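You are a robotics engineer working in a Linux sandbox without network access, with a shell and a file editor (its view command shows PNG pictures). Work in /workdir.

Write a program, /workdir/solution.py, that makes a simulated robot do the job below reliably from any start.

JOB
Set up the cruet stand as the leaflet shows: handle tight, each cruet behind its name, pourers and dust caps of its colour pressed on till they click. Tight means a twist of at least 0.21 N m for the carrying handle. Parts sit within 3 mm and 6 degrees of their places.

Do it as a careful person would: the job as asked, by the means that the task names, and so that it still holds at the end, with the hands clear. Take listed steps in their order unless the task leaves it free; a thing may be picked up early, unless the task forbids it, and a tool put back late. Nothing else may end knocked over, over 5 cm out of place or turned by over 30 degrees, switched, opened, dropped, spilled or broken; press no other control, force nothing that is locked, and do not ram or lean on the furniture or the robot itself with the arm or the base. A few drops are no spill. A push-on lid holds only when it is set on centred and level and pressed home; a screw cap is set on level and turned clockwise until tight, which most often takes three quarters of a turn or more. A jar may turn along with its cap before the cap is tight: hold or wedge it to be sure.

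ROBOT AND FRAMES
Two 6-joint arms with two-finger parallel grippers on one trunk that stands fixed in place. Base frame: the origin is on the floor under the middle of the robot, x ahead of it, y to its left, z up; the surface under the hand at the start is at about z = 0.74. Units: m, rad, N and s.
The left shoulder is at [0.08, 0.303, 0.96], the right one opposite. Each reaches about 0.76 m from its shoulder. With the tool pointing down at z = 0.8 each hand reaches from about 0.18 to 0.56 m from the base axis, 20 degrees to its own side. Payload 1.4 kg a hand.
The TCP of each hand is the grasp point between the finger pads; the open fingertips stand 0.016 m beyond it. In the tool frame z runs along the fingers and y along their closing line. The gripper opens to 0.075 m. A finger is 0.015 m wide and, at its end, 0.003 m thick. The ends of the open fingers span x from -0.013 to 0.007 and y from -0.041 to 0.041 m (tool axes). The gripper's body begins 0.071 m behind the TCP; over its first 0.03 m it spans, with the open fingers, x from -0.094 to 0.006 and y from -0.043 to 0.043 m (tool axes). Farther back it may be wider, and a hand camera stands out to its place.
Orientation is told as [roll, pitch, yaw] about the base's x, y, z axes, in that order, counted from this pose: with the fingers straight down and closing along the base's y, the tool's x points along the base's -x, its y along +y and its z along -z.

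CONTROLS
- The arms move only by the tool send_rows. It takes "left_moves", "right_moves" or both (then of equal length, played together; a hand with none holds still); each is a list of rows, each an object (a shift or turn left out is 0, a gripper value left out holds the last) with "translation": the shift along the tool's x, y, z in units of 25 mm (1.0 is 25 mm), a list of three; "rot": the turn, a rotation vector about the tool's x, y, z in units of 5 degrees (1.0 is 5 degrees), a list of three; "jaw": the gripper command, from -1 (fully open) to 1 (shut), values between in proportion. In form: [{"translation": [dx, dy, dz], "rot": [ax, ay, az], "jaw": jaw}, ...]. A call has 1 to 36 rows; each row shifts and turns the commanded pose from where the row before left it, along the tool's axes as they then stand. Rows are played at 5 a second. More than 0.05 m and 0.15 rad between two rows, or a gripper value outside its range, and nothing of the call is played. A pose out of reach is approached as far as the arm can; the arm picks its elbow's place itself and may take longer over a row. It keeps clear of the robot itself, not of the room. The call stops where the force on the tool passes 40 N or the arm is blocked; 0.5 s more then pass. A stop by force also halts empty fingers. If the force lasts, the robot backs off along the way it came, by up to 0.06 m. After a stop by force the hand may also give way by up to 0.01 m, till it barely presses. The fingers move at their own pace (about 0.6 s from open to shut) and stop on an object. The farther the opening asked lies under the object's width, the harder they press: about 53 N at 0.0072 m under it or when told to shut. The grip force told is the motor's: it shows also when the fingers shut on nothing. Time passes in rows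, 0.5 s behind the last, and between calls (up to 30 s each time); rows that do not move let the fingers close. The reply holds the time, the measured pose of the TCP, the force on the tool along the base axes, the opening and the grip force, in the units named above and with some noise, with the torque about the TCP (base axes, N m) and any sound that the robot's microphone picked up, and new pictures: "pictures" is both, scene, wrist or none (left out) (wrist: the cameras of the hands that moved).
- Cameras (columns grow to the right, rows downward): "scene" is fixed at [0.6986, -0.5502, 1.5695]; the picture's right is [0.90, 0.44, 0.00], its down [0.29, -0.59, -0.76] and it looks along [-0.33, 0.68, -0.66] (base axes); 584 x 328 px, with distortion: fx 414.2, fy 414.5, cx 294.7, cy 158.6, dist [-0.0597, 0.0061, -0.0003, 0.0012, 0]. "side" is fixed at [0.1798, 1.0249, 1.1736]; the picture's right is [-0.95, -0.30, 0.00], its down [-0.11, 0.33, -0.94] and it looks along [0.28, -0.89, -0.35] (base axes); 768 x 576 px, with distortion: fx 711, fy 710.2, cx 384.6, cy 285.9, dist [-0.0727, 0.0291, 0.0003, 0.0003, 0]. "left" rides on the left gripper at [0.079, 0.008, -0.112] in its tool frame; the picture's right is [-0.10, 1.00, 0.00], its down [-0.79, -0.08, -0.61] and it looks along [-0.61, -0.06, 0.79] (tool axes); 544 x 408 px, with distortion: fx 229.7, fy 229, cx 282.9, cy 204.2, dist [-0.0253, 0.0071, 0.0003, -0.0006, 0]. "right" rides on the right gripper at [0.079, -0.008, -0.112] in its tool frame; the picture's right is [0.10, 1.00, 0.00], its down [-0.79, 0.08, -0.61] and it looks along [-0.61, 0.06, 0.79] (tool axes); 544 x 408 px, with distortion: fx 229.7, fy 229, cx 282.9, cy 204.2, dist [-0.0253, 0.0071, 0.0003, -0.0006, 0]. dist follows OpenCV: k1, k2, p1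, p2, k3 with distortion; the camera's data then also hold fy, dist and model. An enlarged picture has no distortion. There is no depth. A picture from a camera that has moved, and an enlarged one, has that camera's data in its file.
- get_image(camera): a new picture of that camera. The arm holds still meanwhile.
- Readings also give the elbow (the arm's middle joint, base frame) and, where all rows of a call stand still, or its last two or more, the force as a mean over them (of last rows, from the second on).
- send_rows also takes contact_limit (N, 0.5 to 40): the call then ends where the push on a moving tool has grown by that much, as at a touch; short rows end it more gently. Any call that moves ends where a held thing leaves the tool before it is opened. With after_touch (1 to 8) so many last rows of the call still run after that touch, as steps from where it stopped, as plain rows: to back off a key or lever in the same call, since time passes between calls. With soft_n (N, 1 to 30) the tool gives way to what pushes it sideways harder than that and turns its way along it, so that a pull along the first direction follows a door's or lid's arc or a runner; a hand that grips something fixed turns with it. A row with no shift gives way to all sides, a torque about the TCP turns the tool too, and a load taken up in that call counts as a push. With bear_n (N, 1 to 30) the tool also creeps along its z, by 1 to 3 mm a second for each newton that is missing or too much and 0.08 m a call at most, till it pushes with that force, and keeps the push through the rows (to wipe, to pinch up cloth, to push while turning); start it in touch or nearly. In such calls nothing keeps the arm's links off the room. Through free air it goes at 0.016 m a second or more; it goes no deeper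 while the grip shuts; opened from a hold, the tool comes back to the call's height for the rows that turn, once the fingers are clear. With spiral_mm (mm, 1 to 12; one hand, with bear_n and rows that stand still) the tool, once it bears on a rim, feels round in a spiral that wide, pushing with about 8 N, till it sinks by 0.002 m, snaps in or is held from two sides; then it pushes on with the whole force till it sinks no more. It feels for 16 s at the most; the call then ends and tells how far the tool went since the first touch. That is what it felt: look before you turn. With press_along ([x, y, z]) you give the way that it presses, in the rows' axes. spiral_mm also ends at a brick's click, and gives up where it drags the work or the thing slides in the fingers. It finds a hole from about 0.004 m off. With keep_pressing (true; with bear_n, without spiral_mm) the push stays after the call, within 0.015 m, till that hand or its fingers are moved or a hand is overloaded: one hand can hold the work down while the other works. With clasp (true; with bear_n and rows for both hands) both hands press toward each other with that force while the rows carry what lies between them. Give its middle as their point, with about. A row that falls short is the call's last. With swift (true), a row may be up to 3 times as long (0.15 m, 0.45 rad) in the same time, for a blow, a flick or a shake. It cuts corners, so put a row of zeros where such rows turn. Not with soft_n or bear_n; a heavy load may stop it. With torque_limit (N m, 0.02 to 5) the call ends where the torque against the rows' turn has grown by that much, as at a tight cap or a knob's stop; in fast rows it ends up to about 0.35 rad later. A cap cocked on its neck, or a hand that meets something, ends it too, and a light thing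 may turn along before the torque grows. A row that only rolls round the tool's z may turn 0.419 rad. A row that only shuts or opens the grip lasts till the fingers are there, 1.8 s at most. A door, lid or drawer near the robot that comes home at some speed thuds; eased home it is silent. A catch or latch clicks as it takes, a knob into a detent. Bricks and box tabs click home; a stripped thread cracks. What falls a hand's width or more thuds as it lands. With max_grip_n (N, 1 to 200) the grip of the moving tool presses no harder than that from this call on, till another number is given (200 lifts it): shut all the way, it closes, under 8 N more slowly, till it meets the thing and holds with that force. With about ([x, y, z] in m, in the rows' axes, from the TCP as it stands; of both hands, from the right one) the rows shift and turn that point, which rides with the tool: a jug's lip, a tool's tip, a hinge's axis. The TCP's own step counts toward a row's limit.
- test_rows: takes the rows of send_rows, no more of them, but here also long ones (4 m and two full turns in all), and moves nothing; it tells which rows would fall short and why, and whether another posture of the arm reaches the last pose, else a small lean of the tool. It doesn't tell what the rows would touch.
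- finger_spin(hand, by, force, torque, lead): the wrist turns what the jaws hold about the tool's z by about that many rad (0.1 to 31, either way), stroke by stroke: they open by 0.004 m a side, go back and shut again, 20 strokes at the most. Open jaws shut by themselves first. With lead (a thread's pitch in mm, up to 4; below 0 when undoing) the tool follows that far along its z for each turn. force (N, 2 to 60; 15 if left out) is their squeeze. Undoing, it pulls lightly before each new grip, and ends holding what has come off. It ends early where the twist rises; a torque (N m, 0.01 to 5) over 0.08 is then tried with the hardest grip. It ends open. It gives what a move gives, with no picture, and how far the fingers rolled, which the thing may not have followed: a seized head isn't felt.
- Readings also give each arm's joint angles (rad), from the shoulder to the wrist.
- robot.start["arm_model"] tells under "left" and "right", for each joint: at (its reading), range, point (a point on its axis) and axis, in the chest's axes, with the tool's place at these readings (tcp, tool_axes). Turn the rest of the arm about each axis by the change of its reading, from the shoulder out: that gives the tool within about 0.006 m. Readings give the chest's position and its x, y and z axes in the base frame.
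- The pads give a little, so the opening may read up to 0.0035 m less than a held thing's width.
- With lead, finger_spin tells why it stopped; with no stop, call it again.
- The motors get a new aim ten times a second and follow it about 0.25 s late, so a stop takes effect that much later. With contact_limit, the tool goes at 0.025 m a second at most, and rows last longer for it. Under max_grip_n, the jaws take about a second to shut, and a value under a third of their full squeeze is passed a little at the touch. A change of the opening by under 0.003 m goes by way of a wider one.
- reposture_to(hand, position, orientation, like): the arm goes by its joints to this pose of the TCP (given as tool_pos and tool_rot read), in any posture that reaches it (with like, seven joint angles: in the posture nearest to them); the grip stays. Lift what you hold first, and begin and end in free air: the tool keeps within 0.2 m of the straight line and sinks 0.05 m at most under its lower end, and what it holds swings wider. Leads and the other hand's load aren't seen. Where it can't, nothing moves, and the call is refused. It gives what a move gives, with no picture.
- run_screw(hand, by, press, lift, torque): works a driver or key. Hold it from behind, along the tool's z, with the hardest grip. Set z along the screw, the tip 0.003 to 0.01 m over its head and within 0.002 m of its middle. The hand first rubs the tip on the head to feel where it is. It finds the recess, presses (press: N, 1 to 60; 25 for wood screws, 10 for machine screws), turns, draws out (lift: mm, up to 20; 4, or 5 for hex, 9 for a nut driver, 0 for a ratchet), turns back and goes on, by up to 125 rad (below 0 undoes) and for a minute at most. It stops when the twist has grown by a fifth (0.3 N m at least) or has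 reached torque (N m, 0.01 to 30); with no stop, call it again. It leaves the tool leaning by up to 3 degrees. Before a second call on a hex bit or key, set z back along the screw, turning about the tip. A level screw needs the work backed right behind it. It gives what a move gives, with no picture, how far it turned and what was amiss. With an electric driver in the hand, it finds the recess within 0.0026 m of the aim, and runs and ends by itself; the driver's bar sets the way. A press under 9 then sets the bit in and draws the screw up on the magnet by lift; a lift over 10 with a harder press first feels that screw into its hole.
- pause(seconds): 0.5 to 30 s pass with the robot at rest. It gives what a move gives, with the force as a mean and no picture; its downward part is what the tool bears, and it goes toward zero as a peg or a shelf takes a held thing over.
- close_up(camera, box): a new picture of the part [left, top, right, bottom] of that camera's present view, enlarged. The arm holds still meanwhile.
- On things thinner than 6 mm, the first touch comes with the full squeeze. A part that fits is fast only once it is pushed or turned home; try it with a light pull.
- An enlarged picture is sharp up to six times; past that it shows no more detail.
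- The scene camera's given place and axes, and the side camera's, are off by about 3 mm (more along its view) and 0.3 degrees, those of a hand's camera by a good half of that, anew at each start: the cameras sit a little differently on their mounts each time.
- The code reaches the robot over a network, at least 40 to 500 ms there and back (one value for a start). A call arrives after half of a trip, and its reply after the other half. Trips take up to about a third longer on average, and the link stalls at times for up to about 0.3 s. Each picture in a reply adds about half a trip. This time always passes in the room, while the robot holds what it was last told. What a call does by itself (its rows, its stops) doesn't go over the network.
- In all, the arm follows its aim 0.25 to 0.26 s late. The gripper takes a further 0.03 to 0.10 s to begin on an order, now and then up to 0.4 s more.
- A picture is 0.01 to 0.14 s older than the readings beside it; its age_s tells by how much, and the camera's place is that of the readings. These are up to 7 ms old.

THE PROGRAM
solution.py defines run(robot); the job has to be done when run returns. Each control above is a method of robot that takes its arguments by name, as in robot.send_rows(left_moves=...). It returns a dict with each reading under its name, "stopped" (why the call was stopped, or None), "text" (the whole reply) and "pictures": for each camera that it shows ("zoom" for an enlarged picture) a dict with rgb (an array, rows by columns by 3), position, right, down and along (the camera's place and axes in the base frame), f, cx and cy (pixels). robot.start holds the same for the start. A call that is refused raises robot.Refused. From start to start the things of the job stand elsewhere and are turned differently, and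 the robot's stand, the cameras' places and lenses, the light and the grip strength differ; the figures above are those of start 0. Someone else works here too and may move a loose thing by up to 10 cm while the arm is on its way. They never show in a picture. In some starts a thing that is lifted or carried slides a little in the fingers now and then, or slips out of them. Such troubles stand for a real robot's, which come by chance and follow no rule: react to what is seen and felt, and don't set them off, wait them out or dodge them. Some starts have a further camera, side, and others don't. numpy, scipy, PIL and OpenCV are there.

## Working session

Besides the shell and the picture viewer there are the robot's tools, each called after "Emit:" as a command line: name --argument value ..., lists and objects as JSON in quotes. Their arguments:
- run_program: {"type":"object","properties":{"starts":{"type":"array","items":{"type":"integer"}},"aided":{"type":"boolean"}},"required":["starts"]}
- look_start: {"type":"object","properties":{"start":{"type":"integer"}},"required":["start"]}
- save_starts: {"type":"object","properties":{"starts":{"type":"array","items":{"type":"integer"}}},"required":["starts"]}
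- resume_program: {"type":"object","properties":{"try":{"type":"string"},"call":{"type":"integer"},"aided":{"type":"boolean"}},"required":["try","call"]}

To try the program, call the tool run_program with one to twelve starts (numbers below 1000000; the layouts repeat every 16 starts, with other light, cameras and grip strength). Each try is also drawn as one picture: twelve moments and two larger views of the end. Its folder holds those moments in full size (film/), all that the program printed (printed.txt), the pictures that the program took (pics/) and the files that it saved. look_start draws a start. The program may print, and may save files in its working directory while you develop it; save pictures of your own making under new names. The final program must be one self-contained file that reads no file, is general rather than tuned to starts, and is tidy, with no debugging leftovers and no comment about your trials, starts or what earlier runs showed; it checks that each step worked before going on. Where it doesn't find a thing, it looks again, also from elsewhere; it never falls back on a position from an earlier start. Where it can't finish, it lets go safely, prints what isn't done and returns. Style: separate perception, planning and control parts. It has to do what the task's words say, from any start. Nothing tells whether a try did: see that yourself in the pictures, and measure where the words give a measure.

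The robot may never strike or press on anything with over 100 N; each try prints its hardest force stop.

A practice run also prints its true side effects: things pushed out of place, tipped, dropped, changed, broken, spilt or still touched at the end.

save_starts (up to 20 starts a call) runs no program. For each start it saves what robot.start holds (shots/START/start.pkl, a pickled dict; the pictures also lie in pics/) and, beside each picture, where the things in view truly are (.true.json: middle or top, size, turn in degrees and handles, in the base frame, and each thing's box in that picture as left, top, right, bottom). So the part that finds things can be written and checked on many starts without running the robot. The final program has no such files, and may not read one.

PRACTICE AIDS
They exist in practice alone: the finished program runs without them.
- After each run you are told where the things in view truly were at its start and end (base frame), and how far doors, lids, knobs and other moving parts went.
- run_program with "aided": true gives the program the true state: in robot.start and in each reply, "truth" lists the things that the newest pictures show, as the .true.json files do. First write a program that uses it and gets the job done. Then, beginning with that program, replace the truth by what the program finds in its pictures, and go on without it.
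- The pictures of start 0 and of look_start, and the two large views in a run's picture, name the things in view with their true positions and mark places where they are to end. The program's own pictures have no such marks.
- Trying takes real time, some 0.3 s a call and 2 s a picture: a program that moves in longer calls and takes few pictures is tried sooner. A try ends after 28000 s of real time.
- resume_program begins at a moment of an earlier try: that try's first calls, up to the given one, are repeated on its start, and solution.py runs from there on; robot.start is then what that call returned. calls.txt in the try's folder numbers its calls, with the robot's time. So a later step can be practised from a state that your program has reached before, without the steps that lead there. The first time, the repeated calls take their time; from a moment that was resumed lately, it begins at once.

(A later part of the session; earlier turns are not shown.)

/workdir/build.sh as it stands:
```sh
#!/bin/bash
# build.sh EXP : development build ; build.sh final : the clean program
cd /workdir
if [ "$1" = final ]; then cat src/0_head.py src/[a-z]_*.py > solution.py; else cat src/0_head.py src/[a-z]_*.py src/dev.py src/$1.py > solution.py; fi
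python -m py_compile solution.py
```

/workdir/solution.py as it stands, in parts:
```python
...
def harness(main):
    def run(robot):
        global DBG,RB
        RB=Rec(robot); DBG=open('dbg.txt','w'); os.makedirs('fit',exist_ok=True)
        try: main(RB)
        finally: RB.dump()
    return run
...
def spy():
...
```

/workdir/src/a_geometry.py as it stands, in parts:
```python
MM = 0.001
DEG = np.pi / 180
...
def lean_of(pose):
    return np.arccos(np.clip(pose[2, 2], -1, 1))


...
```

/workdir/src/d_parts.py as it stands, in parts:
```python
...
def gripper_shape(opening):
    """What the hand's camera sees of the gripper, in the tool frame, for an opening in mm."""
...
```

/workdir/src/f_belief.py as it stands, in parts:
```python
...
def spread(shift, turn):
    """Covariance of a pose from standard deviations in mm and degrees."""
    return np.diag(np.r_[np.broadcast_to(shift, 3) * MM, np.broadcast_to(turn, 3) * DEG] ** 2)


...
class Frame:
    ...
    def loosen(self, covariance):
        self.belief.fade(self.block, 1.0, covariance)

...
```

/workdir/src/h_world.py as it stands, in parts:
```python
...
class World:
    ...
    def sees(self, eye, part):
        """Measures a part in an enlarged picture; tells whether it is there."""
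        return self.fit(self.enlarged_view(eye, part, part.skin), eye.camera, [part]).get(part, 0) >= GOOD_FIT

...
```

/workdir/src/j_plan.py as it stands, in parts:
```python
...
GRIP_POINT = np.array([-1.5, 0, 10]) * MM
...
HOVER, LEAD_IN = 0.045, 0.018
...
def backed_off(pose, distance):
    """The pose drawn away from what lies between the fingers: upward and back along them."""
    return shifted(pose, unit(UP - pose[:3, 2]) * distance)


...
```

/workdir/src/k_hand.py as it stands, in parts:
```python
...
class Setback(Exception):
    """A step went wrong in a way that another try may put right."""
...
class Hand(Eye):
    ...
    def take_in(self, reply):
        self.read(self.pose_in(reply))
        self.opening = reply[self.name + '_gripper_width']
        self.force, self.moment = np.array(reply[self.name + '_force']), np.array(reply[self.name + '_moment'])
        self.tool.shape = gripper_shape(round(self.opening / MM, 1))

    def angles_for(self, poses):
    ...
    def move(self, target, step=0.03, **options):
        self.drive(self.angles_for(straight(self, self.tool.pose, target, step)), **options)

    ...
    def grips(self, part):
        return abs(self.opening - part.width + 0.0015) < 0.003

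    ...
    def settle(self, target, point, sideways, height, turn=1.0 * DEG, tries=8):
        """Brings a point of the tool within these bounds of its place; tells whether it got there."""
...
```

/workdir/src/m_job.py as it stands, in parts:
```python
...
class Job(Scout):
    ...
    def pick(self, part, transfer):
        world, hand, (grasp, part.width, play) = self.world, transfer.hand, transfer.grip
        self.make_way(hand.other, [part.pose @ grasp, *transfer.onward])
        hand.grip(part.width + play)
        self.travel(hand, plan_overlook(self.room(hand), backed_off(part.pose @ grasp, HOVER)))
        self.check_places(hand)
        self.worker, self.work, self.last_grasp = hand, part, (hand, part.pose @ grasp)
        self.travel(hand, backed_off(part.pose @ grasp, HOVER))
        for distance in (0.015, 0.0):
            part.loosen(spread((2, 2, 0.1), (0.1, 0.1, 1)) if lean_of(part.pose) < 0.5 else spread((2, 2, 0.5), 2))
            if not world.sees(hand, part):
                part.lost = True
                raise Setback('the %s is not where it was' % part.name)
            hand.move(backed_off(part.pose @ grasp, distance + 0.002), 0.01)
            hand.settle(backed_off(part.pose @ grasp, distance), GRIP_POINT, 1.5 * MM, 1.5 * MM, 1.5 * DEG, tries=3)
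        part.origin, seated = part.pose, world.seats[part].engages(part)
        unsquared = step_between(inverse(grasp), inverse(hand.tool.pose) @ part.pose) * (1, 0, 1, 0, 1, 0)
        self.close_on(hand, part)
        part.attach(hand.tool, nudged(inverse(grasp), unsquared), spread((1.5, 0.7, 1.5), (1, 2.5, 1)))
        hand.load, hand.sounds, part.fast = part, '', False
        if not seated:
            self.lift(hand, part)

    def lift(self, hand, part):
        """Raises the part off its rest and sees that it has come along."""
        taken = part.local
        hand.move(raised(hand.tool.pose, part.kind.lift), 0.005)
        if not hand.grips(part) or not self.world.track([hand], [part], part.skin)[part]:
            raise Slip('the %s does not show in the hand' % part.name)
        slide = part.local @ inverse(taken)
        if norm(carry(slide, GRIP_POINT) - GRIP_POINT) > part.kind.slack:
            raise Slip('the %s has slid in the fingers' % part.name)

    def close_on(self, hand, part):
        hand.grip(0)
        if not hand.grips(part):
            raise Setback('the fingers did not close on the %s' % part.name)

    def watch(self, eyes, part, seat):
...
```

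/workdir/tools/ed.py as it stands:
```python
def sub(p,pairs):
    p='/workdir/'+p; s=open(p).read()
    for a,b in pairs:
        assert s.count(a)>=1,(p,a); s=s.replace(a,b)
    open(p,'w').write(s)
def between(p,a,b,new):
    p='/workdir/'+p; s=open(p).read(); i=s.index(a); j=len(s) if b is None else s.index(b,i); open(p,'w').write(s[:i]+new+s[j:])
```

```bash
cd /workdir/tools && cat > /tmp/x.py <<'E'
from ed import *
sub('src/k_hand.py',[("""        self.tool.shape = gripper_shape(round(self.opening / MM, 1))
""","""        self.leans = 'leant on' in reply.get('text', '')
        self.tool.shape = gripper_shape(round(self.opening / MM, 1))
""")])
between('src/m_job.py',"        for distance in (0.015, 0.0):","        part.origin, seated","""        self.approach(hand, part, grasp, HOVER, 0.015)
        self.approach(hand, part, grasp, 0.015, 0.0)
""")
sub('src/m_job.py',[("    def lift(self, hand, part):",'''    def approach(self, hand, part, grasp, start, end):
        """Measures the part and moves the open fingers straight toward it, from one distance to another."""
        part.loosen(spread((2, 2, 0.1), (0.1, 0.1, 1)) if lean_of(part.pose) < 0.5 else spread((2, 2, 0.5), 2))
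        if not self.world.sees(hand, part):
            part.lost = True
            raise Setback('the %s is not where it was' % part.name)
        goal = part.pose @ grasp
        if not hand.settle(backed_off(goal, start), GRIP_POINT, 4 * MM, 6 * MM, 3 * DEG):
            raise Setback('the %s hand does not get in line with the %s' % (hand.name, part.name))
        hand.move(backed_off(goal, end + 0.002), 0.01)
        if hand.leans:
            raise Setback('the %s arm touches something' % hand.name)
        hand.settle(backed_off(goal, end), GRIP_POINT, 1.5 * MM, 1.5 * MM, 1.5 * DEG, tries=3)

    def lift(self, hand, part):'''),
("""        if not hand.grips(part):
            raise Setback('the fingers did not""","""        if not hand.grips(part):
            part.lost = True
            raise Setback('the fingers did not""")])
E
PYTHONPATH=. python /tmp/x.py; cd ..; sed -n 18,40p src/m_job.py; sed -n 150,300p src/j_plan.py; cat tools/smoke.py
```

```text
    def tool_for(self, part, seat, height):
        return seat.target(part, height) @ inverse(part.local)

    def pick(self, part, transfer):
        world, hand, (grasp, part.width, play) = self.world, transfer.hand, transfer.grip
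        self.make_way(hand.other, [part.pose @ grasp, *transfer.onward])
        hand.grip(part.width + play)
        self.travel(hand, plan_overlook(self.room(hand), backed_off(part.pose @ grasp, HOVER)))
        self.check_places(hand)
        self.worker, self.work, self.last_grasp = hand, part, (hand, part.pose @ grasp)
        self.travel(hand, backed_off(part.pose @ grasp, HOVER))
        self.approach(hand, part, grasp, HOVER, 0.015)
        self.approach(hand, part, grasp, 0.015, 0.0)
        part.origin, seated = part.pose, world.seats[part].engages(part)
        unsquared = step_between(inverse(grasp), inverse(hand.tool.pose) @ part.pose) * (1, 0, 1, 0, 1, 0)
        self.close_on(hand, part)
        part.attach(hand.tool, nudged(inverse(grasp), unsquared), spread((1.5, 0.7, 1.5), (1, 2.5, 1)))
        hand.load, hand.sounds, part.fast = part, '', False
        if not seated:
            self.lift(hand, part)

    def approach(self, hand, part, grasp, start, end):

def backed_off(pose, distance):
    """The pose drawn away from what lies between the fingers: upward and back along them."""
    return shifted(pose, unit(UP - pose[:3, 2]) * distance)


def comfort(hand, poses, clearance, wanted=0.012):
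    """A cost, 0 at best, for poses that are tight or near the joints' limits; inf where they won't do."""
    cost = 3 * np.maximum(1 - clearance / wanted, 0) ** 2 + 2 * np.maximum(1 - hand.margin(poses) / 0.3, 0) ** 2
    return np.where(clearance > 0.002, cost, np.inf)


def sweep_costs(room, poses, moves, support=None):
    """The worst comfort of each pose over some moves from it."""
    costs = np.zeros(len(poses))
    for move in moves:
        open_ = np.nonzero(np.isfinite(costs))[0]
        if len(open_):
            moved = np.array([move(pose) for pose in poses[open_]])
            costs[open_] = np.maximum(costs[open_], comfort(room.hand, moved, room.clearance(moved, support)))
    return costs


def best_pick(hand, part, pose, grip, others):
    """The cost of taking the part with this grip where it rests at the pose, and the grip from its best side."""
    spins = spins_of(part.kind)
    poses = pose @ spins @ grip.pose
    room = Room(hand, others, grip.width + grip.play)
    moves = [lambda tool, d=d: backed_off(tool, d) for d in (0, 0.02, HOVER)]
    moves += [lambda tool: raised(tool, part.kind.lift)]
    support = pose[2, 3] if lean_of(pose) < 0.5 else carry(pose, part.shape.skin)[:, 2].min()
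    costs = sweep_costs(room, poses, moves, max(support, TABLE_Z))
    if np.isfinite(costs).any():
        eyes = np.array([backed_off(tool, HOVER) for tool in poses]) @ hand.camera.local[:, 3]
        marks = carry(pose @ grip.pose, np.array([[x, y, 0.006] for x in (-0.006, 0.006) for y in (-0.006, 0.006)]))
        costs += 0.7 * (1 - sight(eyes[:, :3], marks, others))
    for failed in (tool for user, tool in part.failed_grasps if user is hand):
        costs += 0.8 * np.exp(-(norm((poses - failed)[:, :3, :3].reshape(-1, 9)) / 0.8) ** 2)
    return costs.min(), grip._replace(pose=spins[costs.argmin()] @ grip.pose)


def place_costs(hand, part, grip, seat, others):
    """The costs of putting the part on its seat from each side."""
    poses = seat.pose @ spins_of(part.kind) @ grip.pose
    room = Room(hand, others, grip.width + RELEASE_PLAY)
    moves = [lambda tool, d=d: raised(tool, d) for d in (0, seat.depth / 2, seat.depth + LEAD_IN)]
    moves += [lambda tool, d=d: backed_off(tool, d) for d in (0.02, HOVER)]
    costs = sweep_costs(room, poses, moves, TABLE_Z)
    if np.isfinite(costs).any():
        eyes = poses @ hand.camera.local[:, 3] + np.r_[UP * seat.depth, 0]
        marks = seat.mouth + np.array([[x, y, 0] for x in (-0.01, 0.01) for y in (-0.01, 0.01)])
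        costs += 0.7 * (1 - sight(eyes[:, :3], marks, [other for other in others if other is not seat.host]))
    return costs


def best_side(hand, part, grip, seat, others):
    """The part's turns on its seat that the hand goes through, the angle of that clockwise stroke, and its cost."""
    spins, costs = spins_of(part.kind), place_costs(hand, part, grip, seat, others)
    best = (spins[:1], 0.0, np.inf)
    for first in np.nonzero(np.isfinite(costs))[0]:
        for steps in range(4, 19) if seat.screwed else [0]:
            stroke = (first - np.arange(steps + 1)) % len(costs)
            cost = costs[stroke].max() / 2 + costs[stroke].mean() / 2 + (8 / steps if steps else 0)
            if cost < best[2]:
                best = (spins[stroke[::4]], steps * 2 * np.pi / len(costs), cost)
    return best


def placing(cost, hand, grip, part, seat, others):
    """A transfer with the cost of putting the part on the seat added."""
    sides, _, extra = best_side(hand, part, grip, seat, others)
    return Transfer(cost + extra, hand, grip, seat.pose @ sides @ grip.pose)


def feasible(transfers):
    return sorted((each for each in transfers if np.isfinite(each.cost)), key=lambda each: each.cost)


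def seatings(hands, part, seat, others):
    """The hands and grips with which the part can go on its seat, cheapest first."""
    grips = grips_on(part.kind, part.kind.holds[:1], np.arange(-10, 11) * 0.15)
    return feasible(placing(1.5 * (tilt - seat.best_tilt) ** 2 + 20 * abs(offset), hand, grip, part, seat, others)
                    for (grip, tilt, offset), hand in product(grips, hands))


def plan_transfer(part, pose, seatings, others):
    """That of the seatings which suits best for taking the part where it rests at the pose."""
    best = NO_TRANSFER
    for cost, hand, grip, onward in seatings:
        if cost < best.cost:
            extra, grip = best_pick(hand, part, pose, grip, others)
            if cost + extra < best.cost:
                best = Transfer(cost + extra, hand, grip, onward)
    return best


def spare_seat(base, pose):
    """A place on the table or in the rack at which to put a part down."""
    return Seat(base, inverse(base.pose) @ pose, [0])


def spare_spots(part, others, table, rng):
    """Resting poses for the part between places that are known to be on the table; roomy and near ones first."""
    rests = [part.kind.rests[way] for way in (['lying'] if 'in the rack' in part.kind.rests else part.kind.rests)]
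    places = rng.dirichlet(np.full(len(table), 0.2), 300) @ table * (1, 1, 0)
    spots = [pose_of(place, rot_z(rng.uniform(0, 2 * np.pi))) @ rest for place, rest in zip(places, cycle(rests))]
    gaps = np.array([distance_to(placed(others), carry(spot, part.shape.skin), 0.07).min() for spot in spots])
    costs = 0.15 * norm(places[:, :2] - part.position[:2]) - gaps
    return [spots[index] for index in np.argsort(costs) if gaps[index] > 0.02]


def plan_detour(hands, part, seatings, base, others, spots):
    """The transfer to that of the spots from which the part goes best to its seat, and that spot."""
    picks = []
    for (grip, _, offset), hand in product(grips_on(part.kind, part.kind.holds, np.arange(-8, 9) * 0.3), hands):
        for play, extra in ((grip.play, 0), (NARROW_PLAY, 2)):
            cost, chosen = best_pick(hand, part, part.pose, grip._replace(play=play), others)
            picks.append(Transfer(cost + extra + 20 * abs(offset), hand, chosen, None))
    picks = feasible(picks)
    best, best_spot = NO_TRANSFER, None
    for count, spot in enumerate(spots[:80] if picks else ()):
        if best.cost < picks[0].cost + seatings[0].cost + 0.06 * count:
            break
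        onward = plan_transfer(part, spot, seatings, others).cost
        for cost, hand, grip, _ in picks:
            if cost + onward < best.cost:
                transfer = placing(cost + onward, hand, grip, part, spare_seat(base, spot), others)
                best, best_spot = (transfer, spot) if transfer.cost < best.cost else (best, best_spot)
    return best, best_spot


def plan_overlook(room, pose):
    """The pose raised toward the height at which the hand clears any loose thing, as far as there is room."""
    lowest = (carry(pose, room.spheres[:, :3])[:, 2] - room.spheres[:, 3]).min()
    poses = np.array([raised(pose, rise) for rise in np.linspace(max(TABLE_Z + 0.15 - lowest, 0), 0, 6)])
    return poses[np.argmax(np.r_[room.clearance(poses[:-1]) > 0.012, True])]


def view_poses(hand, target, distances):
    """Tool poses that show the target clear of the fingers, with their lines of sight and distances."""
    mount = hand.camera.local
    rotations = np.array([tool_rotation(*angles) for angles in product(np.arange(24) * 15 * DEG, np.arange(6) * 0.2)])
    rotations, distances = np.repeat(rotations, len(distances), axis=0), np.tile(distances, len(rotations))
    lines = rotations @ mount[:3, :3] @ unit(np.array([0, -0.38, 1]))
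    poses = np.tile(np.eye(4), (len(lines), 1, 1))
    poses[:, :3, :3], poses[:, :3, 3] = rotations, target - lines * distances[:, None] - rotations @ mount[:3, 3]
    reached = hand.margin(poses) > 0.05
    return poses[reached], lines[reached], distances[reached]


def sameness(lines, target, eyes):
# replays a logged run against solution.py, as far as the calls agree in kind; and checks for undefined names
import sys,pickle,runpy,os,ast,builtins,symtable
src=open('/workdir/solution.py').read(); top=symtable.symtable(src,'s','exec')
known={s.get_name() for s in top.get_symbols() if s.is_assigned() or s.is_imported() or s.is_namespace()}|set(dir(builtins))|{'DBG','RB','WORLD'}
def walk(t):
    for s in t.get_symbols():
        if s.is_global() and s.is_referenced() and s.get_name() not in known: print('UNDEFINED',s.get_name(),'in',t.get_name())
    for c in t.get_children(): walk(c)
walk(top)
L=pickle.load(open(f'/workdir/runs/{sys.argv[1] if len(sys.argv)>1 else "014_start39"}/log.pkl','rb')); N=int(sys.argv[2]) if len(sys.argv)>2 else 45
class Done(BaseException): pass
class R:
    start=L[0][2]; i=0
    class Refused(Exception): pass
    def __getattr__(s,n):
        def f(**k):
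            R.i+=1
            if R.i>N or L[R.i][0]!=n: raise Done
            return dict(L[R.i][2])
        return f
os.makedirs('/tmp/smoke',exist_ok=True); os.chdir('/tmp/smoke')
try: runpy.run_path('/workdir/solution.py')['run'](R())
except Done: print('replayed',R.i-1,'calls')
```

```bash
cd /workdir && cat > src/noside.py <<'E'
final_run=run
def main(rb):
    rb.start=dict(rb.start,pictures={n:p for n,p in rb.start['pictures'].items() if n!='side'})
    spy(); final_run(rb)
run=harness(main)
E
sed -i 's/        world, hand, (grasp, part.width, play) = self.world, transfer.hand, transfer.grip/        hand, (grasp, part.width, play) = transfer.hand, transfer.grip/; s/part.origin, seated = part.pose, world.seats\[part\]/part.origin, seated = part.pose, self.world.seats[part]/' src/m_job.py
./build.sh final && cp solution.py old/final_3.py && awk 'length>120' solution.py | wc -l && ./build.sh noside && python tools/smoke.py; ./build.sh final && python tools/smoke.py; ./build.sh noside; df -h /workdir | tail -1; du -sh runs
```

```text
0
The round was cut short: 'left'.
replayed 6 calls
replayed 46 calls
/dev/vda        252G   16G   66G  20% /
13G	runs
```

Emit:
run_program --starts '[91,92,93,94,95,96,99,102]' --aided true

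```text
start 91: the program ran to its end; ended at 1906 s after 1088 calls; force stops 0; side effects: none; picture: runs/021_start91/film.png
truly, at the start (base frame, m): marble base middle [0.468, 0.048, 0.787], turned 91.0 degrees; walnut guard middle [0.285, 0.141, 0.746], turned -67.0 degrees; oil cruet middle [0.377, 0.278, 0.804], turned -112.0 degrees; vinegar cruet middle [0.305, 0.415, 0.804], turned -133.0 degrees; carrying handle middle [0.454, -0.244, 0.806], turned -86.0 degrees; green pourer middle [0.449, -0.185, 0.783], turned -86.0 degrees; green dust cap middle [0.305, -0.069, 0.751], turned -125.0 degrees; red pourer middle [0.445, -0.127, 0.783], turned -86.0 degrees; red dust cap middle [0.369, -0.024, 0.751], turned -139.0 degrees; peg block middle [0.449, -0.187, 0.754], turned -86.0 degrees; leaflet middle [0.662, -0.018, 0.873], turned -93.0 degrees; green name slat middle [0.33, -0.498, 0.749], turned -90.0 degrees; long dark slat middle [0.275, -0.498, 0.749], turned -90.0 degrees; long dark slat middle [0.385, -0.498, 0.749], turned -90.0 degrees
truly, at the end (base frame, m): marble base middle [0.467, 0.048, 0.787], turned 90.0 degrees; walnut guard middle [0.458, 0.048, 0.816], turned -90.0 degrees; oil cruet middle [0.458, 0.001, 0.82], turned -105.0 degrees; vinegar cruet middle [0.458, 0.094, 0.82], turned 60.0 degrees; carrying handle middle [0.458, 0.048, 0.882], turned -24.0 degrees; green pourer middle [0.458, 0.001, 0.899], turned -5.0 degrees; green dust cap middle [0.458, 0.001, 0.927], turned -106.0 degrees; red pourer middle [0.458, 0.094, 0.899], turned -60.0 degrees; red dust cap middle [0.458, 0.094, 0.927], turned -107.0 degrees; peg block middle [0.444, -0.174, 0.754], turned -83.0 degrees; long dark slat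 middle [0.275, -0.498, 0.749], turned -90.0 degrees; green name slat middle [0.33, -0.498, 0.749], turned -90.0 degrees; long dark slat middle [0.385, -0.498, 0.749], turned -90.0 degrees; long dark slat middle [0.44, -0.498, 0.749], turned -90.0 degrees; long pale slat middle [0.495, -0.498, 0.749], turned -90.0 degrees
guard: the base is not where it was
red pourer: the red pourer is not where it was
red pourer: the red pourer does not show in the hand
red pourer: the red pourer does not show in the hand
red pourer: the red pourer does not show in the hand
red pourer: the red pourer does not show in the hand
red pourer: the red pourer does not show in the hand
red pourer: the red pourer does not show in the hand
red pourer: the red pourer does not show in the hand
red pourer: the red pourer does not show in the hand
red pourer: the red pourer does not show in the hand
red pourer: the red pourer does not show in the hand
red pourer: the red pourer does not show in the hand
red pourer: the red pourer does not show in the hand
red pourer: the red pourer does not show in the hand
red pourer: the red pourer does not show in the hand
red pourer: the red pourer is not where it was
The cruet stand is set up.

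start 92: the program ran to its end; ended at 1827 s after 1430 calls; force stops 0; side effects: none; picture: runs/021_start92/film.png
truly, at the start (base frame, m): marble base middle [0.518, 0.106, 0.787], turned -78.0 degrees; walnut guard middle [0.337, 0.173, 0.746], turned -89.0 degrees; oil cruet middle [0.546, 0.3, 0.804], turned 148.0 degrees; vinegar cruet middle [0.43, 0.393, 0.804], turned 119.0 degrees; carrying handle middle [0.506, -0.188, 0.806], turned -109.0 degrees; green pourer middle [0.526, -0.131, 0.783], turned -109.0 degrees; green dust cap middle [0.426, -0.028, 0.751], turned -143.0 degrees; red pourer middle [0.545, -0.076, 0.783], turned -109.0 degrees; red dust cap middle [0.363, 0.0, 0.751], turned -90.0 degrees; long dark slat middle [0.325, -0.448, 0.749], turned -90.0 degrees; green name slat middle [0.38, -0.448, 0.749], turned -90.0 degrees; long dark slat middle [0.435, -0.448, 0.749], turned -90.0 degrees; long dark slat middle [0.49, -0.448, 0.749], turned -90.0 degrees; floor board middle [0.325, -0.673, 0.747], turned -90.0 degrees; floor board middle [0.387, -0.673, 0.747], turned -90.0 degrees; long pale slat middle [0.545, -0.448, 0.749], turned -90.0 degrees
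truly, at the end (base frame, m): marble base middle [0.517, 0.106, 0.787], turned -78.0 degrees; walnut guard middle [0.526, 0.108, 0.816], turned -77.0 degrees; oil cruet middle [0.516, 0.153, 0.82], turned 65.0 degrees; vinegar cruet middle [0.536, 0.063, 0.82], turned 90.0 degrees; carrying handle middle [0.526, 0.107, 0.882], turned -29.0 degrees; green pourer middle [0.516, 0.153, 0.899], turned -159.0 degrees; green dust cap middle [0.426, -0.028, 0.751], turned -143.0 degrees; red pourer middle [0.536, 0.063, 0.899], turned -62.0 degrees; red dust cap middle [0.363, 0.0, 0.751], turned -90.0 degrees; long dark slat middle [0.325, -0.448, 0.749], turned -90.0 degrees; green name slat middle [0.38, -0.448, 0.749], turned -90.0 degrees; peg block middle [0.525, -0.132, 0.754], turned -110.0 degrees; long dark slat middle [0.435, -0.448, 0.749], turned -90.0 degrees; long dark slat middle [0.49, -0.448, 0.749], turned -90.0 degrees; long pale slat middle [0.545, -0.448, 0.749], turned -90.0 degrees; leaflet middle [0.698, 0.145, 0.873], turned -91.0 degrees
red pourer: the red pourer does not go in
Not done: red pourer, green cap, red cap.

start 93: the program ran to its end; ended at 780 s after 448 calls; force stops 0; side effects: none; picture: runs/021_start93/film.png
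truly, at the start (base frame, m): marble base middle [0.458, 0.136, 0.787], turned -88.0 degrees; walnut guard middle [0.359, 0.101, 0.746], turned -92.0 degrees; oil cruet middle [0.437, 0.324, 0.804], turned 25.0 degrees; vinegar cruet middle [0.371, 0.408, 0.804], turned -179.0 degrees; carrying handle middle [0.519, -0.167, 0.806], turned -78.0 degrees; green pourer middle [0.507, -0.108, 0.783], turned -78.0 degrees; green dust cap middle [0.395, -0.039, 0.751], turned -15.0 degrees; red pourer middle [0.494, -0.052, 0.783], turned -78.0 degrees; red dust cap middle [0.313, -0.108, 0.751], turned -115.0 degrees; peg block middle [0.507, -0.11, 0.754], turned -78.0 degrees; green name slat middle [0.33, -0.448, 0.749], turned -90.0 degrees; long dark slat middle [0.275, -0.448, 0.749], turned -90.0 degrees; long dark slat middle [0.385, -0.448, 0.749], turned -90.0 degrees; long dark slat middle [0.44, -0.448, 0.749], turned -90.0 degrees
truly, at the end (base frame, m): marble base middle [0.456, 0.135, 0.787], turned -90.0 degrees; walnut guard middle [0.464, 0.135, 0.816], turned -90.0 degrees; oil cruet middle [0.464, 0.181, 0.82], turned -63.0 degrees; vinegar cruet middle [0.465, 0.087, 0.82], turned 151.0 degrees; carrying handle middle [0.465, 0.135, 0.882], turned 1.0 degrees; green pourer middle [0.464, 0.181, 0.899], turned -105.0 degrees; green dust cap middle [0.464, 0.181, 0.927], turned -61.0 degrees; red pourer middle [0.465, 0.087, 0.899], turned -28.0 degrees; red dust cap middle [0.465, 0.087, 0.927], turned -175.0 degrees; long dark slat middle [0.275, -0.448, 0.749], turned -90.0 degrees; green name slat middle [0.33, -0.448, 0.749], turned -90.0 degrees; long dark slat middle [0.385, -0.448, 0.749], turned -90.0 degrees; peg block middle [0.505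, -0.109, 0.754], turned -78.0 degrees; long dark slat middle [0.44, -0.448, 0.749], turned -90.0 degrees; long pale slat middle [0.495, -0.448, 0.749], turned -90.0 degrees; leaflet middle [0.672, 0.131, 0.873], turned -92.0 degrees
The cruet stand is set up.

start 94: the program ran to its end; ended at 926 s after 708 calls; force stops 0; side effects: none; picture: runs/021_start94/film.png
truly, at the start (base frame, m): marble base middle [0.54, 0.034, 0.787], turned 92.0 degrees; walnut guard middle [0.322, -0.115, 0.746], turned -135.0 degrees; oil cruet middle [0.706, 0.101, 0.804], turned -152.0 degrees; vinegar cruet middle [0.748, 0.227, 0.804], turned -21.0 degrees; carrying handle middle [0.392, -0.248, 0.806], turned -132.0 degrees; green pourer middle [0.432, -0.204, 0.783], turned -132.0 degrees; green dust cap middle [0.359, 0.006, 0.751], turned -119.0 degrees; red pourer middle [0.471, -0.16, 0.783], turned -132.0 degrees; red dust cap middle [0.408, -0.131, 0.751], turned -121.0 degrees; leaflet middle [0.331, -0.643, 0.873], turned -135.0 degrees; long pale slat middle [0.21, -0.49, 0.749], turned -135.0 degrees; long dark slat middle [0.249, -0.529, 0.749], turned -135.0 degrees; long dark slat middle [0.171, -0.451, 0.749], turned -135.0 degrees; long dark slat middle [0.132, -0.412, 0.749], turned -135.0 degrees; green name slat middle [0.093, -0.373, 0.749], turned -135.0 degrees; long dark slat middle [0.054, -0.334, 0.749], turned -135.0 degrees
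truly, at the end (base frame, m): marble base middle [0.54, 0.034, 0.787], turned 92.0 degrees; walnut guard middle [0.531, 0.033, 0.816], turned -88.0 degrees; oil cruet middle [0.533, -0.014, 0.82], turned -110.0 degrees; vinegar cruet middle [0.528, 0.08, 0.82], turned -100.0 degrees; carrying handle middle [0.531, 0.033, 0.882], turned -55.0 degrees; green pourer middle [0.533, -0.014, 0.899], turned -79.0 degrees; green dust cap middle [0.533, -0.014, 0.927], turned -106.0 degrees; red pourer middle [0.528, 0.08, 0.899], turned -110.0 degrees; red dust cap middle [0.528, 0.08, 0.927], turned -59.0 degrees; peg block middle [0.43, -0.205, 0.754], turned -131.0 degrees; long dark slat middle [0.132, -0.412, 0.749], turned -135.0 degrees; green name slat middle [0.093, -0.373, 0.749], turned -135.0 degrees; long dark slat middle [0.171, -0.451, 0.749], turned -135.0 degrees; long dark slat middle [0.054, -0.334, 0.749], turned -135.0 degrees; long pale slat middle [0.21, -0.49, 0.749], turned -135.0 degrees; long dark slat middle [0.249, -0.529, 0.749], turned -135.0 degrees
guard: the guard is not where it was
green pourer: the green pourer does not go in
green pourer: the green pourer does not go in
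red cap: the red cap is not where it was
The cruet stand is set up.

start 95: the program ran to its end; ended at 853 s after 516 calls; force stops 0; side effects: none; picture: runs/021_start95/film.png
truly, at the start (base frame, m): marble base middle [0.512, 0.073, 0.787], turned 159.0 degrees; walnut guard middle [0.349, 0.009, 0.746], turned -91.0 degrees; oil cruet middle [0.512, 0.241, 0.804], turned -61.0 degrees; vinegar cruet middle [0.504, 0.312, 0.804], turned -94.0 degrees; carrying handle middle [0.539, -0.241, 0.806], turned -110.0 degrees; green pourer middle [0.559, -0.184, 0.783], turned -110.0 degrees; green dust cap middle [0.56, -0.029, 0.751], turned -128.0 degrees; red pourer middle [0.578, -0.129, 0.783], turned -110.0 degrees; red dust cap middle [0.472, -0.192, 0.751], turned -118.0 degrees; peg block middle [0.558, -0.186, 0.754], turned -110.0 degrees; long dark slat middle [0.375, -0.498, 0.749], turned -90.0 degrees
truly, at the end (base frame, m): marble base middle [0.511, 0.072, 0.787], turned 160.0 degrees; walnut guard middle [0.508, 0.063, 0.816], turned -21.0 degrees; oil cruet middle [0.552, 0.047, 0.82], turned -4.0 degrees; vinegar cruet middle [0.463, 0.08, 0.82], turned -114.0 degrees; carrying handle middle [0.508, 0.064, 0.882], turned -48.0 degrees; green pourer middle [0.552, 0.047, 0.899], turned -21.0 degrees; green dust cap middle [0.552, 0.047, 0.927], turned -110.0 degrees; red pourer middle [0.463, 0.08, 0.899], turned -99.0 degrees; red dust cap middle [0.463, 0.08, 0.927], turned -97.0 degrees; peg block middle [0.557, -0.186, 0.754], turned -110.0 degrees; long dark slat middle [0.375, -0.498, 0.749], turned -90.0 degrees; green name slat middle [0.43, -0.498, 0.749], turned -90.0 degrees; long dark slat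 middle [0.485, -0.498, 0.749], turned -90.0 degrees
The cruet stand is set up.

start 96: the program ran to its end; ended at 683 s after 443 calls; force stops 0; side effects: none; picture: runs/021_start96/film.png
truly, at the start (base frame, m): marble base middle [0.461, 0.498, 0.787], turned 145.0 degrees; walnut guard middle [0.45, 0.211, 0.746], turned -122.0 degrees; oil cruet middle [0.56, 0.168, 0.804], turned -105.0 degrees; vinegar cruet middle [0.463, 0.348, 0.804], turned -157.0 degrees; carrying handle middle [0.502, -0.039, 0.806], turned -124.0 degrees; green pourer middle [0.535, 0.011, 0.783], turned -124.0 degrees; green dust cap middle [0.381, -0.004, 0.751], turned -64.0 degrees; red pourer middle [0.568, 0.06, 0.783], turned -124.0 degrees; red dust cap middle [0.301, -0.086, 0.751], turned -112.0 degrees; peg block middle [0.534, 0.01, 0.754], turned -124.0 degrees
truly, at the end (base frame, m): marble base middle [0.461, 0.497, 0.787], turned 146.0 degrees; walnut guard middle [0.456, 0.49, 0.816], turned 146.0 degrees; oil cruet middle [0.494, 0.462, 0.82], turned -8.0 degrees; vinegar cruet middle [0.417, 0.517, 0.82], turned 168.0 degrees; carrying handle middle [0.455, 0.49, 0.882], turned -14.0 degrees; green pourer middle [0.494, 0.462, 0.899], turned -37.0 degrees; green dust cap middle [0.494, 0.462, 0.927], turned -73.0 degrees; red pourer middle [0.417, 0.517, 0.899], turned -151.0 degrees; red dust cap middle [0.417, 0.517, 0.927], turned 24.0 degrees; long dark slat middle [0.325, -0.448, 0.749], turned -90.0 degrees; green name slat middle [0.38, -0.448, 0.749], turned -90.0 degrees; long dark slat middle [0.435, -0.448, 0.749], turned -90.0 degrees; long dark slat middle [0.49, -0.448, 0.749], turned -90.0 degrees; long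 pale slat middle [0.545, -0.448, 0.749], turned -90.0 degrees; peg block middle [0.532, 0.011, 0.754], turned -125.0 degrees
The cruet stand is set up.

start 99: the program ran to its end; ended at 691 s after 520 calls; force stops 0; side effects: none; picture: runs/021_start99/film.png
truly, at the start (base frame, m): marble base middle [0.492, 0.035, 0.787], turned 84.0 degrees; walnut guard middle [0.367, 0.075, 0.746], turned 75.0 degrees; oil cruet middle [0.658, 0.215, 0.804], turned 160.0 degrees; vinegar cruet middle [0.567, 0.243, 0.804], turned -116.0 degrees; carrying handle middle [0.529, -0.28, 0.806], turned -101.0 degrees; green pourer middle [0.54, -0.221, 0.783], turned -101.0 degrees; green dust cap middle [0.432, -0.083, 0.751], turned -87.0 degrees; red pourer middle [0.55, -0.164, 0.783], turned -101.0 degrees; red dust cap middle [0.345, -0.215, 0.751], turned -130.0 degrees; peg block middle [0.539, -0.223, 0.754], turned -101.0 degrees; leaflet middle [0.717, -0.096, 0.873], turned -92.0 degrees
truly, at the end (base frame, m): marble base middle [0.491, 0.035, 0.787], turned 84.0 degrees; walnut guard middle [0.483, 0.036, 0.816], turned 84.0 degrees; oil cruet middle [0.476, -0.01, 0.82], turned -168.0 degrees; vinegar cruet middle [0.488, 0.082, 0.82], turned 158.0 degrees; carrying handle middle [0.483, 0.036, 0.882], turned -37.0 degrees; green pourer middle [0.476, -0.01, 0.899], turned -29.0 degrees; green dust cap middle [0.476, -0.01, 0.927], turned -91.0 degrees; red pourer middle [0.488, 0.082, 0.899], turned -116.0 degrees; red dust cap middle [0.488, 0.082, 0.927], turned -125.0 degrees; peg block middle [0.537, -0.222, 0.754], turned -100.0 degrees; long dark slat middle [0.325, -0.548, 0.749], turned -90.0 degrees; green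 name slat middle [0.38, -0.548, 0.749], turned -90.0 degrees; long dark slat middle [0.435, -0.548, 0.749], turned -90.0 degrees
The cruet stand is set up.

start 102: the program ran to its end; ended at 712 s after 427 calls; force stops 0; side effects: none; picture: runs/021_start102/film.png
truly, at the start (base frame, m): marble base middle [0.407, 0.118, 0.787], turned -84.0 degrees; walnut guard middle [0.275, 0.263, 0.746], turned -86.0 degrees; oil cruet middle [0.464, 0.301, 0.804], turned -49.0 degrees; vinegar cruet middle [0.402, 0.389, 0.804], turned -53.0 degrees; carrying handle middle [0.431, -0.182, 0.806], turned -108.0 degrees; green pourer middle [0.45, -0.125, 0.783], turned -108.0 degrees; green dust cap middle [0.264, -0.051, 0.751], turned -60.0 degrees; red pourer middle [0.467, -0.07, 0.783], turned -108.0 degrees; red dust cap middle [0.233, 0.001, 0.751], turned -67.0 degrees; green name slat middle [0.28, -0.448, 0.749], turned -90.0 degrees; long dark slat middle [0.335, -0.448, 0.749], turned -90.0 degrees; long dark slat middle [0.225, -0.448, 0.749], turned -90.0 degrees; long dark slat middle [0.39, -0.448, 0.749], turned -90.0 degrees; long pale slat middle [0.445, -0.448, 0.749], turned -90.0 degrees; long dark slat middle [0.5, -0.448, 0.749], turned -90.0 degrees; leaflet middle [0.619, 0.13, 0.873], turned -90.0 degrees
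truly, at the end (base frame, m): marble base middle [0.407, 0.118, 0.787], turned -84.0 degrees; walnut guard middle [0.416, 0.119, 0.816], turned -84.0 degrees; oil cruet middle [0.411, 0.166, 0.82], turned -133.0 degrees; vinegar cruet middle [0.421, 0.072, 0.82], turned -65.0 degrees; carrying handle middle [0.416, 0.119, 0.882], turned -27.0 degrees; green pourer middle [0.411, 0.166, 0.899], turned -172.0 degrees; green dust cap middle [0.411, 0.166, 0.927], turned 17.0 degrees; red pourer middle [0.421, 0.072, 0.899], turned -31.0 degrees; red dust cap middle [0.421, 0.072, 0.927], turned -50.0 degrees; peg block middle [0.448, -0.126, 0.754], turned -109.0 degrees; green name slat middle [0.28, -0.448, 0.749], turned -90.0 degrees; long dark slat middle [0.335, -0.448, 0.749], turned -90.0 degrees; long dark slat middle [0.225, -0.448, 0.749], turned -90.0 degrees; long dark slat middle [0.39, -0.448, 0.749], turned -90.0 degrees; long pale slat middle [0.445, -0.448, 0.749], turned -90.0 degrees; leaflet middle [0.619, 0.13, 0.873], turned -90.0 degrees
The cruet stand is set up.
```

```bash
cd /workdir/tools && cat d.sh; grep -n "=====\|SETBACK" ../runs/021_start92/dbg.txt | head -40; grep -n "=====" ../runs/021_start91/dbg.txt; cat ../src/i_seats.py
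```

```text
#!/bin/bash
# d.sh RUN a b [fit] : the debug lines between two calls
awk -F'[][]' -v a=$2 -v b=$3 '$2>=a && $2<=b' /workdir/runs/$1/dbg.txt | if [ -z "$4" ]; then grep -v '   fit'; else cat; fi | cut -c1-170
20:[25] mount ===== guard
44:[69] mount ===== handle
85:[195] SETBACK stopped in row 11 (left hand): the torque grew by the amount asked; the commanded pose is now the measured one
93:[201] mount ===== green cruet
124:[257] mount ===== red cruet
150:[311] mount ===== green pourer
178:[368] mount ===== red pourer
208:[449] SETBACK the red pourer does not go in
244:[540] SETBACK stopped in row 14 (right hand): the arm was blocked; the commanded pose is now the measured one
246:[541] SETBACK stopped in row 18 (right hand): the arm was blocked; the commanded pose is now the measured one
263:[571] SETBACK stopped in row 14 (right hand): the arm was blocked; the commanded pose is now the measured one
265:[572] SETBACK stopped in row 18 (right hand): the arm was blocked; the commanded pose is now the measured one
282:[602] SETBACK stopped in row 14 (right hand): the arm was blocked; the commanded pose is now the measured one
284:[603] SETBACK stopped in row 18 (right hand): the arm was blocked; the commanded pose is now the measured one
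301:[632] SETBACK stopped in row 14 (right hand): the arm was blocked; the commanded pose is now the measured one
303:[633] SETBACK stopped in row 17 (right hand): the arm was blocked; the commanded pose is now the measured one
320:[659] SETBACK stopped in row 14 (right hand): the arm was blocked; the commanded pose is now the measured one
322:[660] SETBACK stopped in row 17 (right hand): the arm was blocked; the commanded pose is now the measured one
339:[686] SETBACK stopped in row 14 (right hand): the arm was blocked; the commanded pose is now the measured one
341:[687] SETBACK stopped in row 17 (right hand): the arm was blocked; the commanded pose is now the measured one
358:[716] SETBACK stopped in row 14 (right hand): the arm was blocked; the commanded pose is now the measured one
360:[717] SETBACK stopped in row 17 (right hand): the arm was blocked; the commanded pose is now the measured one
377:[747] SETBACK stopped in row 14 (right hand): the arm was blocked; the commanded pose is now the measured one
379:[748] SETBACK stopped in row 18 (right hand): the arm was blocked; the commanded pose is now the measured one
396:[775] SETBACK stopped in row 14 (right hand): the arm was blocked; the commanded pose is now the measured one
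398:[776] SETBACK stopped in row 17 (right hand): the arm was blocked; the commanded pose is now the measured one
415:[800] SETBACK stopped in row 14 (right hand): the arm was blocked; the commanded pose is now the measured one
417:[801] SETBACK stopped in row 18 (right hand): the arm was blocked; the commanded pose is now the measured one
432:[816] mount ===== guard
434:[816] mount ===== handle
436:[816] mount ===== green cruet
438:[816] mount ===== red cruet
440:[816] mount ===== green pourer
442:[816] mount ===== red pourer
450:[836] SETBACK stopped in row 14 (right hand): the arm was blocked; the commanded pose is now the measured one
452:[837] SETBACK stopped in row 18 (right hand): the arm was blocked; the commanded pose is now the measured one
467:[862] SETBACK stopped in row 3 (right hand): the arm was blocked; the commanded pose is now the measured one
469:[863] SETBACK stopped in row 17 (right hand): the arm was blocked; the commanded pose is now the measured one
471:[864] SETBACK stopped in row 18 (right hand): the arm was blocked; the commanded pose is now the measured one
487:[889] SETBACK stopped in row 14 (right hand): the arm was blocked; the commanded pose is now the measured one
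22:[26] mount ===== guard
67:[78] mount ===== handle
136:[264] mount ===== green cruet
161:[319] mount ===== red cruet
191:[367] mount ===== green pourer
213:[411] mount ===== red pourer
596:[826] mount ===== guard
598:[826] mount ===== handle
600:[826] mount ===== green cruet
602:[826] mount ===== red cruet
604:[826] mount ===== green pourer
606:[826] mount ===== red pourer
767:[1007] mount ===== green cap
788:[1043] mount ===== red cap


# ======================================================================================
# Planning: where each part belongs
# ======================================================================================

ORDER = ['guard', 'handle', 'green cruet', 'red cruet', 'green pourer', 'red pourer', 'green cap', 'red cap']
HANDLE_SEAT, THREAD_START, CRUET_SEAT, CAP_SEAT = 82, 87, 17.2, 32


class Seat:
    """A part's place on its host. levels: the heights (mm) at which the way down narrows, from the first on;
    best_tilt: the tool's tilt that suits it; tip: how far the part reaches below its origin; guide: what it passes
    through first."""

    def __init__(self, host, local, levels, best_tilt=0.3, tip=0, guide=None, screwed=False, clicks=False):
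        self.host, self.local, self.tip = host, local, -UP * tip * MM
        self.levels, self.depth = np.array(levels) * MM, levels[0] * MM
        self.best_tilt, self.guide, self.screwed, self.clicks = best_tilt, guide, screwed, clicks

    @property
    def pose(self):
        return self.host.pose @ self.local

    @property
    def mouth(self):
        mouth = carry(self.pose, self.tip + UP * self.depth)
        if self.guide is not None:
            holes = carry(self.guide.pose, np.array([[x, 0, GUARD_HEIGHT] for x in (-WELL_X, WELL_X)]) * MM)
            mouth[:2] = holes[norm(holes - mouth).argmin(), :2]
        return mouth

    def offset(self, part):
        return carry(inverse(self.pose), carry(part.pose, self.tip)) - self.tip

    def height(self, part):
        return self.offset(part)[2]

    def target(self, part, height):
        """The part's pose at this height over the seat, turned as nearly as may be like it is now."""
        yaw = yaw_of(inverse(self.pose) @ part.pose)
        yaw -= wrap(yaw, part.kind.symmetry) if part.kind.symmetry else 0
        way = self.mouth - carry(self.pose, self.tip)
        return shifted(self.pose @ spin(yaw), np.r_[way[:2] * np.clip(height / max(self.depth, MM), 0, 1), height])

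    def engages(self, part):
        sunk = self.depth - self.height(part)
        return 0.004 < sunk < self.depth + 0.008 and norm(self.offset(part)[:2]) < max(0.006, 0.25 * sunk)

    def holds(self, part, snugly=False):
        """Whether the part is home: within the job's bounds or, snugly, well within them."""
        if part.lost or part.parent is not self.host or (self.screwed or self.clicks) and not part.fast:
            return False
        turn = norm(step_between(part.pose, self.target(part, 0))[3:])
        if snugly and not part.fast and (self.height(part) > 1.4 * MM or turn > 2.5 * DEG):
            return False
        return norm(self.offset(part)) < 2.8 * MM and turn < 5.5 * DEG


def plan_seats(parts):
    """The parts in the order of the leaflet's steps, each with its seat."""
    base, at = parts['base'], lambda x, z: pose_of(np.array([x, 0, z]) * MM)
    seats = {'guard': Seat(base, at(0, POST_SHOULDER), [STUD_TOP - POST_SHOULDER], 0.2),
             'handle': Seat(base, at(0, HANDLE_SEAT), [STUD_TOP - HANDLE_SEAT], 0.1, screwed=True)}
    for colour, x in (('green', -WELL_X), ('red', WELL_X)):
        cruet, pourer = parts[colour + ' cruet'], parts[colour + ' pourer']
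        levels = [HANDLE_SEAT - CRUET_SEAT, BASE_HEIGHT - CRUET_SEAT]
        seats[cruet.name] = Seat(base, at(x, CRUET_SEAT), levels, 0.4, guide=parts['guard'])
        seats[pourer.name] = Seat(cruet, at(0, CRUET_HEIGHT), [PLUG_LENGTH], tip=PLUG_LENGTH, clicks=True)
        seats[colour + ' cap'] = Seat(pourer, at(0, CAP_SEAT), [SPOUT_TOP - CAP_SEAT], clicks=True)
    return {parts[name]: seats[name] for name in ORDER}
```

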